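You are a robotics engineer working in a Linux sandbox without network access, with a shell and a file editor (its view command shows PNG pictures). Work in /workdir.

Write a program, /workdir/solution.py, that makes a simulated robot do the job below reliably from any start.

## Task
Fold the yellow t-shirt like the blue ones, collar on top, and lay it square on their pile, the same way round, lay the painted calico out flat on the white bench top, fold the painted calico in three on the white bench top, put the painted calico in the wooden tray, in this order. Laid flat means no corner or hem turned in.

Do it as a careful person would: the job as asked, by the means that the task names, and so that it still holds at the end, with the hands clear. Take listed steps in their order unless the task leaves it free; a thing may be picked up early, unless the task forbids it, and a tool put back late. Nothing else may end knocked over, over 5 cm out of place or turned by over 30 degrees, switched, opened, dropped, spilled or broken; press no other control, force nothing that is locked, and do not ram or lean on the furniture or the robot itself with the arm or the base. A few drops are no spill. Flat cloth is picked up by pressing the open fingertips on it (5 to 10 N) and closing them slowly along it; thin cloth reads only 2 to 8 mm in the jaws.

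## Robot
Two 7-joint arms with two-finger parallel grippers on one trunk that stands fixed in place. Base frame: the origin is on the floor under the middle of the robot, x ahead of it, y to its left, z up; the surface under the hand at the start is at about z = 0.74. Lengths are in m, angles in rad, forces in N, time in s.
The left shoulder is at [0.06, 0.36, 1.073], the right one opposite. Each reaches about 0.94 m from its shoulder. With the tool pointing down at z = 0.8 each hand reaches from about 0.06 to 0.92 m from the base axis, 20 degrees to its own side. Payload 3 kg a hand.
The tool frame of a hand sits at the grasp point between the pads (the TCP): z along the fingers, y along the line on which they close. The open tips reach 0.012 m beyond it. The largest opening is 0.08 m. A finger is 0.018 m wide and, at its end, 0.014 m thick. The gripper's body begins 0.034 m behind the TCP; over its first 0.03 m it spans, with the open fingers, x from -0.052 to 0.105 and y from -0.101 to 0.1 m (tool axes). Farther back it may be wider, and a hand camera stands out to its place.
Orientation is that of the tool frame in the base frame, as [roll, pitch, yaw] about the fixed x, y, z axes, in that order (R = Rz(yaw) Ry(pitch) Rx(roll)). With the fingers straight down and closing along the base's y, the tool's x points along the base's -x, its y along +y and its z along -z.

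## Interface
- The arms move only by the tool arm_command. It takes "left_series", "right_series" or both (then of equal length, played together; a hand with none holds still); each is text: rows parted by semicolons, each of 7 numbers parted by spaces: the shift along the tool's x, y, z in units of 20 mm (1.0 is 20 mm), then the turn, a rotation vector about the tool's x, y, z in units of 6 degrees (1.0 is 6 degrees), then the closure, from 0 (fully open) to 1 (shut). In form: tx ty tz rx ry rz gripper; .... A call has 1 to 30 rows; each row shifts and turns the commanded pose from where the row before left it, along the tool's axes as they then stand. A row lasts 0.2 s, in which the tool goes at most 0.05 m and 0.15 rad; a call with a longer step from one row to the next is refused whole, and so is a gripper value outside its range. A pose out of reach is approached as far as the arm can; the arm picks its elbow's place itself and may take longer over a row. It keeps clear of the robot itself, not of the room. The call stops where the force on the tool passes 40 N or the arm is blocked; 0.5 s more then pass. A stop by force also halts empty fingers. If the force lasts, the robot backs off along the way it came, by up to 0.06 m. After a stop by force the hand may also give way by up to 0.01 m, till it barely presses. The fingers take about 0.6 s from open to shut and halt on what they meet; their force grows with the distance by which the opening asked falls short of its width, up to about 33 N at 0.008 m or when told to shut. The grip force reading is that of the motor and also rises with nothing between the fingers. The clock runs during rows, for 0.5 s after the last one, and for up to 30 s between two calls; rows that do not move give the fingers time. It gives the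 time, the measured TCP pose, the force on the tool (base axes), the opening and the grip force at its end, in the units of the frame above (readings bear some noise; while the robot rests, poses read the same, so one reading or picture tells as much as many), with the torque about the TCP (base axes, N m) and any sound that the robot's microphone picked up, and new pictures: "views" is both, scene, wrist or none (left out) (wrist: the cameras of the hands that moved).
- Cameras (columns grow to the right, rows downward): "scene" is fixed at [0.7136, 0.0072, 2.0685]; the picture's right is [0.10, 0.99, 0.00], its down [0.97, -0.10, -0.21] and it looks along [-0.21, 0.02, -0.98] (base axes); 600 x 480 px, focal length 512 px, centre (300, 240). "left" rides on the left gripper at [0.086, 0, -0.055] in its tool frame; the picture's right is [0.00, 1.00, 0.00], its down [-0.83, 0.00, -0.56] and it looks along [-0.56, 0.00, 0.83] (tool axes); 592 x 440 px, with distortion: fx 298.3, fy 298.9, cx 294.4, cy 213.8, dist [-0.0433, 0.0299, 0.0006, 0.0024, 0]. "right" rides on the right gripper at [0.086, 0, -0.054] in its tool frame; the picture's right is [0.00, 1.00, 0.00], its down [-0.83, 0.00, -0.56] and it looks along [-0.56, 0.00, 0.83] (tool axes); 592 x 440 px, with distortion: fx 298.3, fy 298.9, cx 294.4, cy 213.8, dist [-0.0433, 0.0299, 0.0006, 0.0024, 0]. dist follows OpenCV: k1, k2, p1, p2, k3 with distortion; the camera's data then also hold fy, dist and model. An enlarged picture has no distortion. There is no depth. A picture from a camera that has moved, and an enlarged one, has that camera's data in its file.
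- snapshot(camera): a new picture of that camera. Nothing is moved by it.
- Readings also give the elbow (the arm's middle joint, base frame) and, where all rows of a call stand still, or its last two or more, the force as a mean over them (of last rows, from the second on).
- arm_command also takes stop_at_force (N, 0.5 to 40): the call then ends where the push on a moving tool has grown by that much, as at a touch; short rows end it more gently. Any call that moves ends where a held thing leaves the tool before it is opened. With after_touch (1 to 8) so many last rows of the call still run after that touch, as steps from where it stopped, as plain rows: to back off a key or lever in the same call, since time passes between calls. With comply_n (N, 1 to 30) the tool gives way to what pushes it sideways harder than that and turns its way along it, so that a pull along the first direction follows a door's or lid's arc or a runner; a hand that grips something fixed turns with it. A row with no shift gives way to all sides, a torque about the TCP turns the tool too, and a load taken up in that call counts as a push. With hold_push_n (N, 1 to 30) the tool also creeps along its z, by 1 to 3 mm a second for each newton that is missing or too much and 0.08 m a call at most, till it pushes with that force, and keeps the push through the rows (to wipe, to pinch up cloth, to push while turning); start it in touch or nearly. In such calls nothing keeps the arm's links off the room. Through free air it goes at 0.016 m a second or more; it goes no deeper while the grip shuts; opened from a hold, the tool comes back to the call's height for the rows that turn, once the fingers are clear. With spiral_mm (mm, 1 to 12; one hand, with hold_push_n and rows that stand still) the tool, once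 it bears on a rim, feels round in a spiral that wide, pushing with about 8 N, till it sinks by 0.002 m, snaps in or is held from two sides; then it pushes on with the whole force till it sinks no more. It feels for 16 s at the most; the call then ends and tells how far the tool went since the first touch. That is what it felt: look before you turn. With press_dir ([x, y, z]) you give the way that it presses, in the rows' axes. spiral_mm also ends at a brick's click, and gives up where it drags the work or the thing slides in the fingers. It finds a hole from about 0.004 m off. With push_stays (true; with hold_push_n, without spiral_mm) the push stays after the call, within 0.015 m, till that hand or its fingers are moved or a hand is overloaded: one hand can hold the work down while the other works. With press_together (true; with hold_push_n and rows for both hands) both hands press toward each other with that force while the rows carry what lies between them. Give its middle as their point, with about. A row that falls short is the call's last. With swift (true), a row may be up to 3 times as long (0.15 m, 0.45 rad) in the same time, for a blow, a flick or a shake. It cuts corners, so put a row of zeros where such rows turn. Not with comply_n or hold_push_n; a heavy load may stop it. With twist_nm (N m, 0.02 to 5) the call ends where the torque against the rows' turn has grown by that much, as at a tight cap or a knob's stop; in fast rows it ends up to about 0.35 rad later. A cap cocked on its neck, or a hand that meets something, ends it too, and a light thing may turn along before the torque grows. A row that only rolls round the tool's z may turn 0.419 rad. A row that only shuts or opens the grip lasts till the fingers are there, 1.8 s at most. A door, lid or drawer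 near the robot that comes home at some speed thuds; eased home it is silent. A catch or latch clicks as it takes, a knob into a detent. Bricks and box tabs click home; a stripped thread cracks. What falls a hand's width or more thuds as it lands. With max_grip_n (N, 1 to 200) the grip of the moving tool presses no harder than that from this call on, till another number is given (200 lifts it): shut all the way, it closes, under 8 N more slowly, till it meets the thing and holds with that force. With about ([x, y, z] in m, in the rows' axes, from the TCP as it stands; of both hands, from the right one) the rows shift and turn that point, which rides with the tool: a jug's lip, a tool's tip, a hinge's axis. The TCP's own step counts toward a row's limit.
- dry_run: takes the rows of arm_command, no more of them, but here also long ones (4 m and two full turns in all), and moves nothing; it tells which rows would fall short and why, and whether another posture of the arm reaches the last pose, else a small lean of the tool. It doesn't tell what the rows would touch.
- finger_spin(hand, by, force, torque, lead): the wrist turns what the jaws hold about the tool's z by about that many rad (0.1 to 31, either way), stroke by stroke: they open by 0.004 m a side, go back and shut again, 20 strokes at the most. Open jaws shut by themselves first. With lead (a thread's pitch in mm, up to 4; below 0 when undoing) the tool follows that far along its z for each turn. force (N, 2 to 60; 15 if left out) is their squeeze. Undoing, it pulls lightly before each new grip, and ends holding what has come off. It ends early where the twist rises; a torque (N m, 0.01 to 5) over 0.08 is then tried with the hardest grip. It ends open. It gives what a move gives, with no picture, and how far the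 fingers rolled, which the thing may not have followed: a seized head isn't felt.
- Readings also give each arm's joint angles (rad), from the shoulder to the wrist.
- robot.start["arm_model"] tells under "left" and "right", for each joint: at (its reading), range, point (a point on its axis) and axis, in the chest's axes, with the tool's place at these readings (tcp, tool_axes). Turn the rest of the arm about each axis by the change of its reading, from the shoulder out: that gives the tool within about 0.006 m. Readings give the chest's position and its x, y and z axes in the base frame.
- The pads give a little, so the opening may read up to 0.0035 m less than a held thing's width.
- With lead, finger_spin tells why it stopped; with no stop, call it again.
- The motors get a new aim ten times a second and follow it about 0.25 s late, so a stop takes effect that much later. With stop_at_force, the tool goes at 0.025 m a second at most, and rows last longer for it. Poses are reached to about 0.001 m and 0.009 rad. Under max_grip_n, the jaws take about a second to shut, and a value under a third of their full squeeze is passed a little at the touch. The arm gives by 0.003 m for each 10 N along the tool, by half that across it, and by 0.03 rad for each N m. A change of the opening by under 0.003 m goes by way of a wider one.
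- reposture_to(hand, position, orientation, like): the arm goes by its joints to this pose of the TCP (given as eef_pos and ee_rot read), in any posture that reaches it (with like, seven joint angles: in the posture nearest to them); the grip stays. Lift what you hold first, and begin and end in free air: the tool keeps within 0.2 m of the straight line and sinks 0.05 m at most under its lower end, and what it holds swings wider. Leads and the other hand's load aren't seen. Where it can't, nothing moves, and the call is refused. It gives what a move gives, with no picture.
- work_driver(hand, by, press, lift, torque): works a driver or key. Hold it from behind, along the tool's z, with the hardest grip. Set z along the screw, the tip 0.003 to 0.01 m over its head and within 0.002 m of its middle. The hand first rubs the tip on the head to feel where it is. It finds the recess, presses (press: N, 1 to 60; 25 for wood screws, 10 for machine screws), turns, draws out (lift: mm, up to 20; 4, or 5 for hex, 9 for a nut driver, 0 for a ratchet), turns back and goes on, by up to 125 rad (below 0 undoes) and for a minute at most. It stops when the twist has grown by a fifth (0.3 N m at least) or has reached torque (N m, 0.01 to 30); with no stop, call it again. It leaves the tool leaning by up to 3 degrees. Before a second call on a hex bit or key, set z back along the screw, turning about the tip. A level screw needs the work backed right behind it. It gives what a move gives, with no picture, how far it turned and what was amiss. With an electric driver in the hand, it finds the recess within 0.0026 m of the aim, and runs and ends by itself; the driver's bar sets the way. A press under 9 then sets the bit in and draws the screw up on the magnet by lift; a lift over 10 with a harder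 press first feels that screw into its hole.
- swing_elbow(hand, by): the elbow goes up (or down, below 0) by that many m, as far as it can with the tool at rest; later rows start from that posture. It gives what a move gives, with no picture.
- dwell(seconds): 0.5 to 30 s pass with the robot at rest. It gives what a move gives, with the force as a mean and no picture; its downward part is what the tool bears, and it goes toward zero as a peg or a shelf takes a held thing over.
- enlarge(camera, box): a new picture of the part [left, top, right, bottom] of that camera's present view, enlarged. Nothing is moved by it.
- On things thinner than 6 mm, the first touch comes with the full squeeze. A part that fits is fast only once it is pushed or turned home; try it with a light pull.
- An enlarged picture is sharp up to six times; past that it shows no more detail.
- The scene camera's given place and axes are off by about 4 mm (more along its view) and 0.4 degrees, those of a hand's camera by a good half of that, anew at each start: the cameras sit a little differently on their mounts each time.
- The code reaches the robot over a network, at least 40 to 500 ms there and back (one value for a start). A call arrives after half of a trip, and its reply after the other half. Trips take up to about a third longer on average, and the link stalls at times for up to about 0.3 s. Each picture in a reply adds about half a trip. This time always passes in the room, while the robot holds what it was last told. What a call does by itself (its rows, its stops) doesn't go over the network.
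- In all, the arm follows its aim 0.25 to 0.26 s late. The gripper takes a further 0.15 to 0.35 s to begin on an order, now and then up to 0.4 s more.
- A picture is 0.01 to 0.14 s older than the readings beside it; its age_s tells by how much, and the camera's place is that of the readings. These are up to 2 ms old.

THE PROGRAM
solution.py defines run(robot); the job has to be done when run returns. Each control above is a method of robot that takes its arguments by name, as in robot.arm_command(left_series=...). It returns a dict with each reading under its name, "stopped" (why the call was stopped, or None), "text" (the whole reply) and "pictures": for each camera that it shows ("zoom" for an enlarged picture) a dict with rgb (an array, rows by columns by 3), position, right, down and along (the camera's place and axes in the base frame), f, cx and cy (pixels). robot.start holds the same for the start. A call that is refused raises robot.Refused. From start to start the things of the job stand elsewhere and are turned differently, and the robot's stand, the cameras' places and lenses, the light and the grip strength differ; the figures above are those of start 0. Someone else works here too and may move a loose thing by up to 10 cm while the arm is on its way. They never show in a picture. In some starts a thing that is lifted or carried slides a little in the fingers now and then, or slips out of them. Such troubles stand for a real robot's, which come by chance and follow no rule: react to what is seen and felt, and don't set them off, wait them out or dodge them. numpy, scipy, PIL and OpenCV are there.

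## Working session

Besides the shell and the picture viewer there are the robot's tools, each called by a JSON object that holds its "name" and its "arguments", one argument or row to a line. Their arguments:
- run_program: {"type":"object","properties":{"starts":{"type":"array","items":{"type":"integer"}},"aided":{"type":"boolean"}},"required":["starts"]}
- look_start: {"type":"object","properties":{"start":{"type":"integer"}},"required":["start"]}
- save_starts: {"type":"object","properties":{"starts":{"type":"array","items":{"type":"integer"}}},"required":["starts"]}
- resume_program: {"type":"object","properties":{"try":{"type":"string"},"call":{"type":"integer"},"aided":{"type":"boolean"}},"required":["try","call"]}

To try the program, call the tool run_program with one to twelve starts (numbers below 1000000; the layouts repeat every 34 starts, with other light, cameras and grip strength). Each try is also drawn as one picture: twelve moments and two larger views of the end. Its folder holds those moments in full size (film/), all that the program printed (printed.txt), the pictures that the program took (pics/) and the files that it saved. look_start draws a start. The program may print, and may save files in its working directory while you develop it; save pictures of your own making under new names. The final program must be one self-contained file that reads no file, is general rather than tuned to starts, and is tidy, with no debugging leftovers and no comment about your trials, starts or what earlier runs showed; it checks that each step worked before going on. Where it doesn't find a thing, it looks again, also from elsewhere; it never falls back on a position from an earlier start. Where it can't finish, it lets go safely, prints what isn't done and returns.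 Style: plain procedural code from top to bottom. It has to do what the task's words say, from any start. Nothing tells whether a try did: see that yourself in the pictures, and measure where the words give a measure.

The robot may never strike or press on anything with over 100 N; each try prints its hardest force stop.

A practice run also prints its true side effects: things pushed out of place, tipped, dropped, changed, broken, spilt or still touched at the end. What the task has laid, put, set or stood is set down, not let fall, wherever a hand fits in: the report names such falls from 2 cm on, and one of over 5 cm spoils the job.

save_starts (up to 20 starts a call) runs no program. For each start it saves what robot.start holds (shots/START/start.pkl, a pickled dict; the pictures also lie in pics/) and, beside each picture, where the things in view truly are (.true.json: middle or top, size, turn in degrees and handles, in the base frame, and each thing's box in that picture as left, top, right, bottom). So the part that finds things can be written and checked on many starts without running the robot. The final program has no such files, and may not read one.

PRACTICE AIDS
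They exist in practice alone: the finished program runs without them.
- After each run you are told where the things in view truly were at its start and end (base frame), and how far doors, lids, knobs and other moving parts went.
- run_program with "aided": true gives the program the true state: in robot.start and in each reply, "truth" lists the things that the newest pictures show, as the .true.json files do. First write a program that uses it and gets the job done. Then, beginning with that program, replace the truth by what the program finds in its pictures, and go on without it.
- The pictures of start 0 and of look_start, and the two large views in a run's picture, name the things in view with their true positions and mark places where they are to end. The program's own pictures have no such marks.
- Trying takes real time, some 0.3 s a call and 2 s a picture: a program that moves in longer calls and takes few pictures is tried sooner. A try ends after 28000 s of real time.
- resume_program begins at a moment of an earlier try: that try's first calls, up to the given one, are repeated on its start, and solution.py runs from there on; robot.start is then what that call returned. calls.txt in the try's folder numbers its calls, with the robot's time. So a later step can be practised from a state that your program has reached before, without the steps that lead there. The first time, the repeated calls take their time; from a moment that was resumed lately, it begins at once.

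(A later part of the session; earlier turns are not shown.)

View /tmp/a.png

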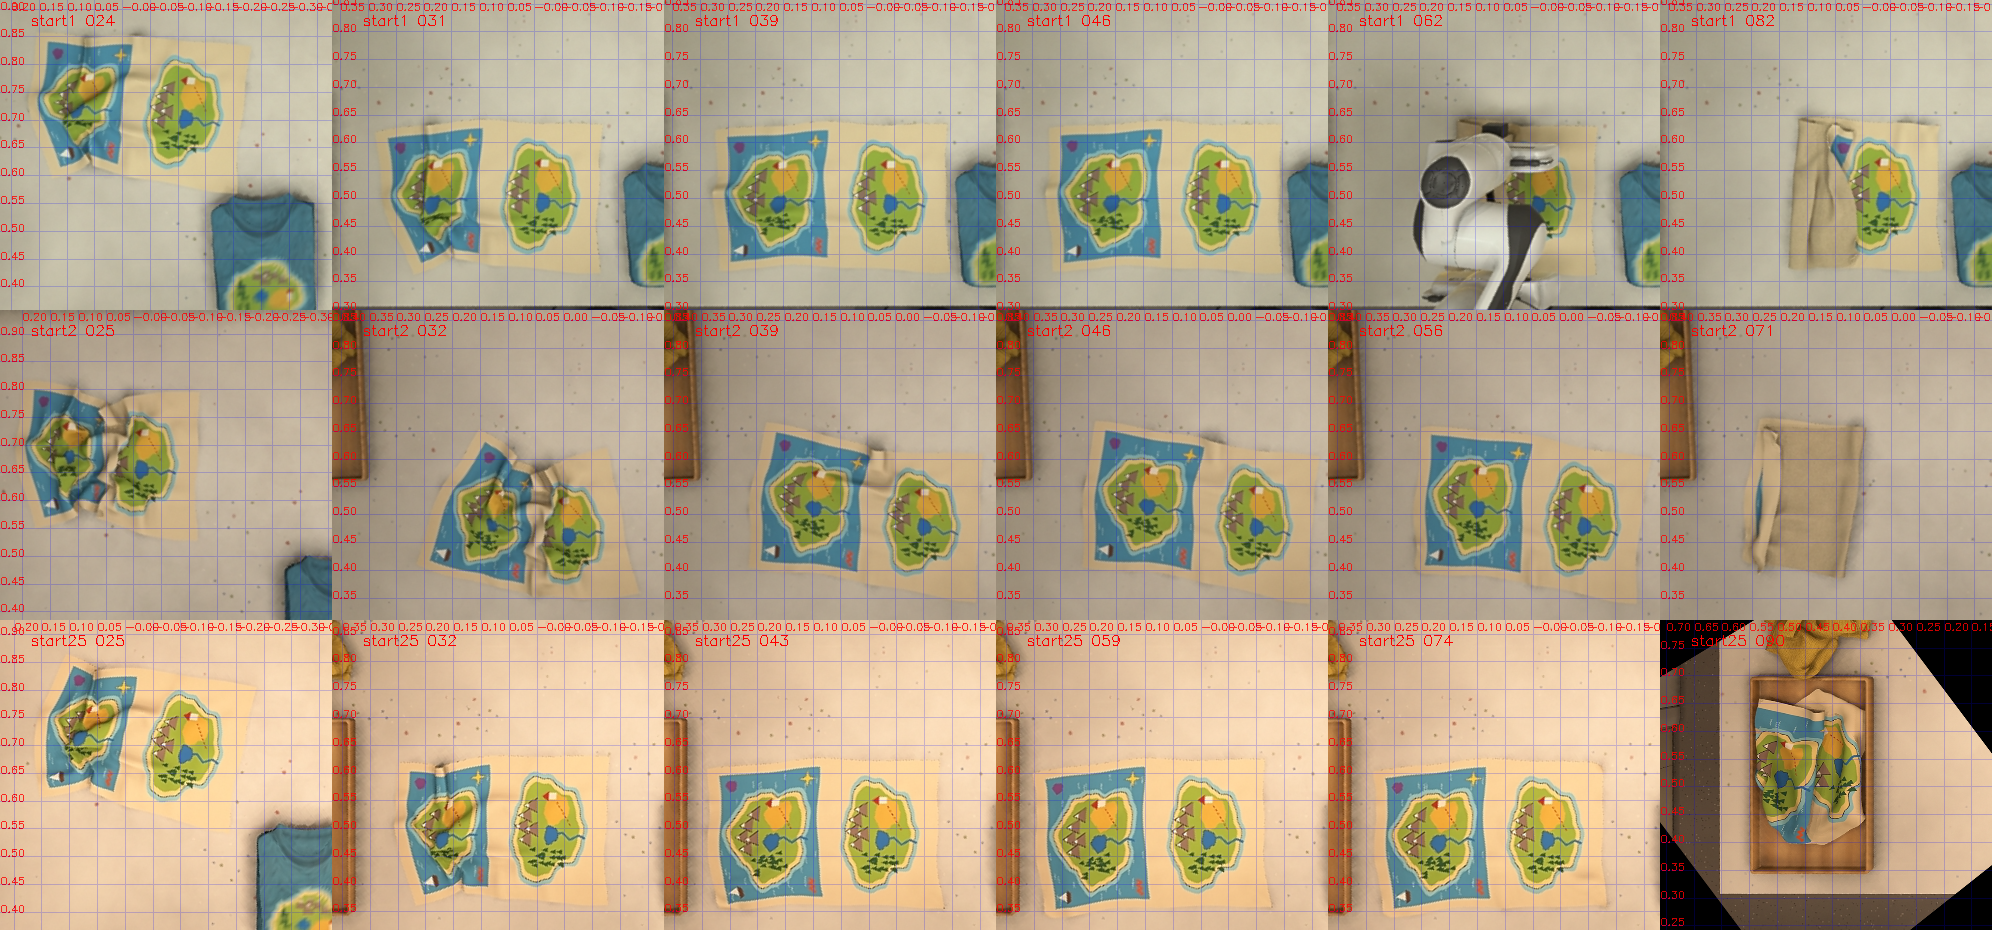

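```bash
cd /workdir
ls runs/012_start1/pics | grep -v 'png' | head -20 | tr '\n' ' '; ls runs/012_start1; R=runs/012_start; python3 dev/rect.py /tmp/a.png 4 0.33,0.67,-0.18,0.30,0.742,0.001 ${R}1/pics/046_zoom.png ${R}2/pics/046_zoom.png ${R}25/pics/043_zoom.png ${R}4/pics/031_zoom.png;  ls ${R}4/pics | grep png | tr '\n' ' '
```

```text
000_left.json 000_right.json 000_scene.json 001_left.json 001_right.json 004_zoom.json 005_scene.json 006_zoom.json 007_left.json 015_zoom.json 024_zoom.json 031_zoom.json 039_zoom.json 046_zoom.json 047_left.json 047_right.json 050_left.json 050_right.json 053_left.json 053_right.json calls.txt
film
film.png
log.txt
pics
printed.txt
solution.py
000_left.png 000_right.png 000_scene.png 001_left.png 001_right.png 004_zoom.png 005_scene.png 006_zoom.png 007_left.png 015_zoom.png 023_zoom.png 031_zoom.png 032_left.png 032_right.png 035_left.png 035_right.png 041_zoom.png 042_left.png 042_right.png 045_left.png 045_right.png 048_left.png 048_right.png 051_left.png 051_right.png 054_left.png 054_right.png 056_left.png 056_right.png 064_zoom.png 065_left.png 067_left.png 070_left.png 070_scene.png 071_left.png 075_zoom.png 
```

View /tmp/a.png

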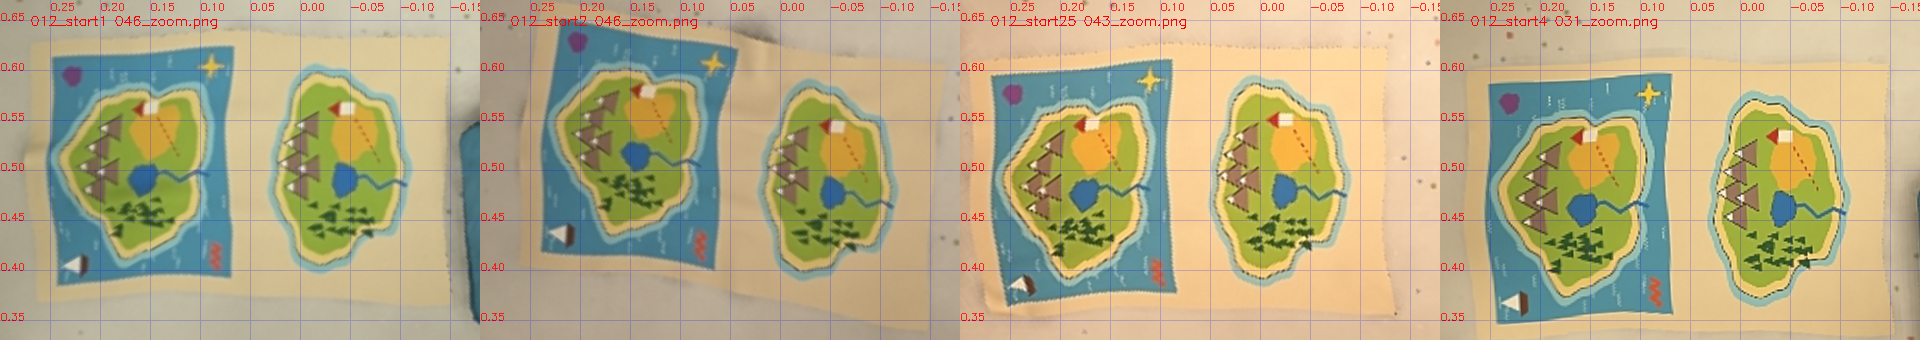

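```bash
cd /workdir; cat dev/mk.sh; cat dev/core.py
```

```text
#!/bin/bash
# builds an experiment: mk.sh files...
cd /workdir
python3 - <<'P' > dev/_ids.py
import pickle,os
d={}
for s in sorted(map(int,os.listdir('shots'))):
    p=pickle.load(open(f'shots/{s}/start.pkl','rb'))
    d[tuple(p['left_eef_pos'][:2]+p['right_eef_pos'][:1])]=s
print('IDS =',d)
print('''def start_id(robot):
    k=robot.start['left_eef_pos'][:2]+robot.start['right_eef_pos'][:1]
    return IDS[min(IDS,key=lambda q:sum(abs(a-b) for a,b in zip(q,k)))]
''')
P
cat dev/_ids.py "$@" > solution.py; python3 -m py_compile solution.py; date
import time
import builtins
import numpy as np
import cv2
from scipy.ndimage import distance_transform_edt, map_coordinates
from scipy.optimize import least_squares
from scipy.spatial.transform import Rotation

TABLE = 0.74
TOUCH = TABLE + 0.0145
HANDS = ('left', 'right')
SIDE = {'left': 1, 'right': -1}
SHOULDER = {h: np.array([0.06, 0.36 * SIDE[h]]) for h in HANDS}
PARK = {h: np.array([0.35, 0.56 * SIDE[h], 1.25]) for h in HANDS}
READY = {h: np.array([0.45, 0.30 * SIDE[h], 0.95]) for h in HANDS}
UP = np.array([0.0, 0.0, 1.0])
S = {}

def print(*a):
    with open('log.txt', 'a') as f: builtins.print(*a, file=f)

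def log(tag=''):
    r = S['now']
    print(f"[{tag}] t={r['clock']:.0f}/{time.time()-S['t0']:.0f} n={S['n']}", *[f"| {h[0]} {' '.join('%.3f' % x for x in r[h+'_eef_pos'][:2])} {r[h+'_eef_pos'][2]:.4f} Fz {r[h+'_wrist_force'][2]} gap {r[h+'_finger_gap']*1000:.1f} gf {r[h+'_grip_force']:.0f}" for h in HANDS if r[h+'_eef_pos'][2] < 1.2])

def init(robot):
    S.update(robot=robot, white={}, now=robot.start, warp=np.eye(2, 3), t0=time.time(), n=0)
    S['grip'] = {h: float(np.clip(1 - robot.start[h + '_finger_gap'] / 0.08, 0, 1)) for h in HANDS}
    S['scene'] = robot.start.get('pictures', {}).get('scene') or robot.snapshot(camera='scene')['pictures']['scene']

def truth(name):
    return [t for t in S['robot'].start['truth'] if t['name'] == name]

def unit(a): return np.array([np.cos(a), np.sin(a)])
def perp(e): return np.array([-e[1], e[0]])
def angle(e): return np.arctan2(e[1], e[0])
def xyz(p, z): return np.array([p[0], p[1], z], float)
def reach(h, p): return np.linalg.norm(np.asarray(p)[:2] - SHOULDER[h])

def tool(yaw=0.0, lean=(0, 0)):
    tip = Rotation.from_rotvec(np.radians([lean[1], -lean[0], 0.0]))
    return (tip * Rotation.from_euler('z', yaw, degrees=True)).as_matrix() @ np.diag([-1.0, 1.0, -1.0])

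def pose(h):
    return np.array(S['now'][h + '_eef_pos'], float), Rotation.from_euler('xyz', S['now'][h + '_ee_rot']).as_matrix()

def gap(h): return S['now'][h + '_finger_gap']
def closure(w): return float(np.clip(1 - w / 0.08, 0, 1))

def state(h):
    """[x, y, z, yaw, lean x, lean y, closure]"""
    p, R = pose(h)
    z = R[:, 2]
    lean = np.degrees(np.arccos(np.clip(-z[2], -1, 1))) * z[:2] / max(np.linalg.norm(z[:2]), 1e-9)
    flat = tool(0, lean).T @ R
    yaw = -np.degrees(np.arctan2(flat[1, 0], flat[0, 0]))
    q = S['now'][h + '_joint angles']
    guess = SIDE[h] * np.degrees(q[6] - q[0] - q[2])
    return np.r_[p, yaw + 360 * np.round((guess - yaw) / 360), lean, S['grip'][h]]

def spot(p, z, yaw=0.0, grip=1.0, lean=(0, 0)):
    return np.r_[p[0], p[1], z, yaw, lean, grip]

def send(paths, **options):
    """Plays one state per row; rows that are too long are split."""
    full = {h: np.vstack([state(h), paths[h]]) for h in paths}
    need = np.max([np.maximum(np.linalg.norm(np.diff(a[:, :3], axis=0), axis=1) / 0.047,
                              np.linalg.norm(np.diff(a[:, 3:6], axis=0), axis=1) / 8.0) for a in full.values()], axis=0)
    t = np.concatenate([[0]] + [i + np.arange(1, n + 1) / n for i, n in enumerate(np.maximum(np.ceil(need), 1).astype(int))])
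    full = {h: np.column_stack([np.interp(t, np.arange(len(a)), c) for c in a.T]) for h, a in full.items()}
    views = options.pop('views', None)
    for i in range(0, len(t) - 1, 30):
        args = dict(options)
        for h, a in full.items():
            part = a[i:i + 31]
            R = [tool(s[3], s[4:6]) for s in part]
            rows = [np.r_[R[k].T @ (part[k + 1, :3] - part[k, :3]) / 0.02, np.degrees(Rotation.from_matrix(R[k].T @ R[k + 1]).as_rotvec()) / 6, np.clip(part[k + 1, 6], 0, 1)] for k in range(len(part) - 1)]
            args[h + '_series'] = '; '.join(' '.join(f'{x:.4f}' for x in row) for row in rows)
            S['grip'][h] = rows[-1][6]
        if views and i + 31 >= len(t): args['views'] = views
        S['now'] = S['robot'].arm_command(**args); S['n'] += 1
        for l in S['now']['text'].split('\n'):
            if 'reach' in l: print('REACH', l[:5], l[l.find('(row'):][:110])
        if S['now']['stopped']:
            print('STOP', S['now']['stopped'][:130])
            return False
    return True

def route(h, a, b, n):
    """n states from a to b; the way bends round the arm's own shoulder."""
    out = a + np.arange(1, n + 1)[:, None] / n * (b - a)
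    d = out[:, :2] - SHOULDER[h]
    r = np.linalg.norm(d, axis=1, keepdims=True)
    least = np.minimum(0.34, np.linspace(reach(h, a), reach(h, b), n + 1)[1:, None])
    out[:, :2] = SHOULDER[h] + d * np.maximum(r, least) / r
    return out

def move(ways, step=0.045, settle=0, **options):
    at = {h: state(h) for h in ways}
    paths = {h: [] for h in ways}
    for k in range(len(next(iter(ways.values())))):
        n = int(np.ceil(max(max(np.linalg.norm((ways[h][k] - at[h])[:3]) / step, np.linalg.norm((ways[h][k] - at[h])[3:6]) / 7.5, 0.1) for h in ways)))
        for h in ways:
            paths[h] += list(route(h, at[h], ways[h][k], n))
            at[h] = ways[h][k]
    return send({h: np.array(p + [p[-1]] * settle) for h, p in paths.items()}, **options)

def staged(goals):
    """The goals, raised a little, and with two close hands drawn apart."""
    out = {h: s.copy() for h, s in goals.items()}
    for h in out:
        out[h][2] = max(out[h][2], 0.88)
    if len(out) == 2:
        d = goals['left'][:2] - goals['right'][:2]
        extra = max(0, 0.33 - np.linalg.norm(d)) / 2
        for h in out:
            out[h][:2] += SIDE[h] * extra * d / np.linalg.norm(d)
    for h, s in out.items():
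        r = reach(h, s)
        s[:2] = SHOULDER[h] + (s[:2] - SHOULDER[h]) * np.clip(r, 0.32, 0.78) / r
    return out

def approach(goals, **options):
    mid = staged(goals)
    ways = {}
    for h, s in goals.items():
        first = np.r_[READY[h], s[3] * 0.7, 0, 0, s[6]] if pose(h)[0][2] > 1.12 else mid[h]
        ways[h] = [first, mid[h], s]
    return move(ways, settle=2, **options)

def park():
    busy = {h: state(h) for h in HANDS if np.linalg.norm(pose(h)[0] - PARK[h]) > 0.03}
    if busy:
        mid = staged(busy)
        move({h: [np.r_[s[:2], max(s[2], 0.82), s[3:]], mid[h], np.r_[READY[h], s[3] * 0.7, 0, 0, s[6]], np.r_[PARK[h], 0, 0, 0, s[6]]] for h, s in busy.items()})
    for h in HANDS:
        q = S['now'][h + '_joint angles']
        if abs(q[2]) > 0.6 or np.linalg.norm(pose(h)[0] - PARK[h]) > 0.03: print('POSTURE', h, q, pose(h)[0])

def yaw_along(n, near):
    y = np.degrees(angle(n)) - 90
    return y + 180 * np.round((near - y) / 180)

# ---------------------------------------------------------------- seeing
def project(pic, P):
    d = np.asarray(P, float) - np.asarray(pic['position'])
    z = d @ np.asarray(pic['along'])
    x, y = (d @ np.asarray(pic[k]) / np.maximum(z, 1e-3) for k in ('right', 'down'))
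    if pic.get('dist') is not None:
        x, y = np.clip(x, -2, 2), np.clip(y, -2, 2)
        k1, k2, p1, p2, k3 = pic['dist']
        r2 = x * x + y * y
        s = 1 + r2 * (k1 + r2 * (k2 + r2 * k3))
        x, y = x * s + 2 * p1 * x * y + p2 * (r2 + 2 * x * x), y * s + p1 * (r2 + 2 * y * y) + 2 * p2 * x * y
    return pic['cx'] + pic['f'] * x, pic['cy'] + pic.get('fy', pic['f']) * y, z

def sample(pic, xy, z):
    on_hand = pic.get('dist') is not None
    q = xy if on_hand else xy @ S['warp'][:, :2].T + S['warp'][:, 2]
    u, v, d = project(pic, np.dstack([q, np.full(xy.shape[:2], z)]))
    H, W = pic['rgb'].shape[:2]
    ok = (d > 0.02) & (u > 1) & (u < W - 1) & (v > 1) & (v < (0.62 * H if on_hand else H - 1))
    rgb = cv2.remap(np.ascontiguousarray(pic['rgb']), (u - 0.5).astype('f4'), (v - 0.5).astype('f4'), cv2.INTER_LINEAR, borderMode=cv2.BORDER_REPLICATE)
    l = np.log(cv2.GaussianBlur(rgb.astype('f4'), (0, 0), 1.0) + 6)
    white = S['white'].get(camera_of(pic), (0.09, 0.16))
    return {'rgb': rgb, 'ok': ok, 'xy': xy, 'red': l[..., 0] - l[..., 1] - white[0], 'warm': l[..., 1] - l[..., 2] - white[1], 'light': l[..., 1]}

def camera_of(pic):
    return pic.get('camera', 'scene')

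def balance(pic, box):
    view = top_view(pic, box)
    plain = view['ok'] & (np.abs(view['warm']) < 0.12) & (np.abs(view['red']) < 0.15)
    if plain.sum() > 2000:
        plain &= view['light'] > np.percentile(view['light'][plain], 90) - 0.3
        S['white'][camera_of(pic)] = np.add(S['white'].get(camera_of(pic), (0.09, 0.16)), [np.median(view[k][plain]) for k in ('red', 'warm')])

def hand_picture(h):
    return dict(S['now']['pictures'][h], camera=h)

def top_view(pic, box, z=TABLE + 0.002):
    return sample(pic, np.dstack(np.meshgrid(np.arange(box[0], box[1], 0.001), np.arange(box[2], box[3], 0.001), indexing='ij')), z)

def enlarged(box):
    u, v, _ = project(S['scene'], [[x, y, TABLE] for x in box[:2] for y in box[2:]])
    H, W = S['scene']['rgb'].shape[:2]
    S['n'] += 1
    return S['robot'].enlarge(camera='scene', box=[int(max(0, u.min())), int(max(0, v.min())), int(min(W, u.max())), int(min(H, v.max()))])['pictures']['zoom']

def survey(box, z=TABLE + 0.002):
    park()
    return top_view(enlarged(box), box, z)

def blob(mask, opening=5):
    m = cv2.morphologyEx(mask.astype('u1'), cv2.MORPH_OPEN, np.ones((opening, opening)))
    outlines, _ = cv2.findContours(m, cv2.RETR_EXTERNAL, cv2.CHAIN_APPROX_NONE)
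    out = np.zeros_like(m)
    if outlines:
        cv2.drawContours(out, [max(outlines, key=cv2.contourArea)], -1, 1, -1)
    return out > 0

def is_yellow(view):
    return view['ok'] & (view['warm'] > 0.44) & (view['red'] > -0.01) & (view['red'] < 0.42 * view['warm'] - 0.023)

def yellow(view): return blob(is_yellow(view), 7)

def rim(mask, view, margin=4):
    edge = mask & ~cv2.erode(mask.astype('u1'), np.ones((3, 3))).astype(bool)
    return view['xy'][edge & (cv2.erode(view['ok'].astype('u1'), np.ones((2 * margin + 1,) * 2), borderValue=0) > 0)]

def calibrate(scene_pic, hand_pics, box):
    S['warp'] = np.eye(2, 3)
    sv = top_view(scene_pic, box)
    m = yellow(sv)
    field = np.where(m, 1 - distance_transform_edt(m), distance_transform_edt(~m))
    mid = sv['xy'][m].mean(0)
    pts = np.vstack([rim(yellow(v), v)[::3] for v in (top_view(p, box) for p in hand_pics)])
    def warp_of(p):
        A = np.array([[1 + p[2], -p[3]], [p[3], 1 + p[2]]])
        return np.c_[A, mid - A @ mid + p[:2]]
    def miss(p):
        w = warp_of(p)
        d = map_coordinates(field, ((pts @ w[:, :2].T + w[:, 2] - [box[0], box[2]]) * 1000).T, order=1, mode='nearest') - p[4]
        return np.r_[np.sign(d) * np.sqrt(np.log1p((d / 3) ** 2) * 60 / len(d)), p[2] / 0.003, p[3] / 0.005, p[4]]
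    S['warp'] = warp_of(least_squares(miss, np.zeros(5), x_scale=[0.001, 0.001, 0.003, 0.003, 1]).x)

def edges(P, eu, lo=0.15, hi=0.85):
    for _ in range(3):
        uv = np.c_[P @ eu, P @ perp(eu)]
        out, slopes, weights = [], [], []
        for k in (0, 1):
            a, b = uv[:, k], uv[:, 1 - k]
            b0, b1 = np.percentile(b, [0.5, 99.5])
            t = b0 + np.linspace(lo, hi, 21) * (b1 - b0)
            cuts = [a[np.abs(b - x) < 0.002] for x in t]
            t = np.array([x for x, c in zip(t, cuts) if len(c)])
            for pick in (np.min, np.max):
                e = np.array([pick(c) for c in cuts if len(c)])
                i, j = np.triu_indices(len(t), 3)
                slopes.append(np.median((e[j] - e[i]) / (t[j] - t[i])) * (1 if k else -1))
                weights.append(np.ptp(t) ** 2 / (0.001 + np.std(e - np.polyval(np.polyfit(t, e, 1), t))) ** 2)
                out.append(np.median(e))
        used, eu = eu, unit(angle(eu) + np.average(slopes, weights=weights))
    return used, out

def edge_shift(pic, p, n, z, test, span=0.03):
    """How far along n from p the cloth's edge lies in a hand picture; None if not seen."""
    a, b = np.arange(-span - 0.012, span + 0.006, 0.001), np.arange(-0.009, 0.0095, 0.001)
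    view = sample(pic, p + a[:, None, None] * n + b[None, :, None] * perp(n), z)
    if view['ok'].mean() < 0.9: return None
    on = test(view).mean(1)
    score = [on[i - 12:i].mean() - on[i:i + 6].mean() for i in range(12, len(a) - 5)]
    i = int(np.argmax(score))
    return a[i + 12] - 0.0005 if score[i] > 0.6 else None

# ---------------------------------------------------------------- handling
def pinch(at, bite=0.028, margin=0.010, thick=0.0, force=7, rows=2, carry=0.0, tilt=0, test=is_yellow, views=None):
    """at: hand -> (edge point, outward normal, yaw hint)."""
    w = bite + margin
    goals = {h: spot(p + n * (margin - w / 2), TOUCH + thick + 0.05, yaw_along(n, y), closure(w), -tilt * n) for h, (p, n, y) in at.items()}
    approach(goals, views='wrist')
    for h, (p, n, y) in at.items():
        d = edge_shift(hand_picture(h), p, n, TABLE + 0.002 + thick / 3, test) if test else None
        print('edge shift', h, d if d is None else round(d, 4))
        goals[h][:2] += (d or 0) * n
    move({h: [s - np.r_[0, 0, 0.035, 0, 0, 0, 0], s - np.r_[0, 0, 0.047, 0, 0, 0, 0]] for h, s in goals.items()}, step=0.02)
    paths = {}
    for h, (p, n, y) in at.items():
        s = state(h)
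        shut = s.copy(); shut[6] = 1; shut[:2] -= carry * n * (w / 2 - 0.002)
        paths[h] = np.array([s] * (7 + int(thick / 0.003)) + [s + (shut - s) * k / rows for k in range(1, rows + 1)] + ([shut] if carry else []))
    send(paths, hold_push_n=force, **({'views': views} if views else {})); log('pinched')
    return all(gap(h) > 0.0008 for h in at)

def let_go(ahead, opening=0.03, sweep=0.025):
    paths = {}
    for h, n in ahead.items():
        s = state(h); s[6] = closure(opening)
        paths[h] = np.array([s + np.r_[n * sweep * a, b, 0, 0, 0, 0] for a, b in ((0, 0.0005), (0, 0.001), (0, 0.0015), (0, 0.002), (0.33, 0.003), (0.66, 0.004), (1, 0.008), (1.2, 0.025), (1.2, 0.06))])
    send(paths)

def sure_pinch(at, **kw):
    for k in range(3):
        if pinch(at, **kw): return True
        let_go({h: at[h][1] for h in at}, sweep=0.0)
        kw.update(carry=0, rows=2, margin=0.0, bite=0.032, force=9)
    return False

def slide(at, motion, n, force=4, thick=0.004, opening=0.06):
    goals = {h: spot(p, TOUCH + thick + 0.04, y, closure(opening)) for h, (p, y) in at.items()}
    approach(goals)
    move({h: [s - np.r_[0, 0, 0.038, 0, 0, 0, 0]] for h, s in goals.items()}, step=0.02)
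    paths = {}
    for h in at:
        s = state(h)
        paths[h] = np.array([s] * (6 + int(thick / 0.003)) + [np.r_[q, s[2], y, s[4:]] for q, y in (motion(*at[h], k / n) for k in range(1, n + 1))])
    send(paths, hold_push_n=force); log('slid')
```

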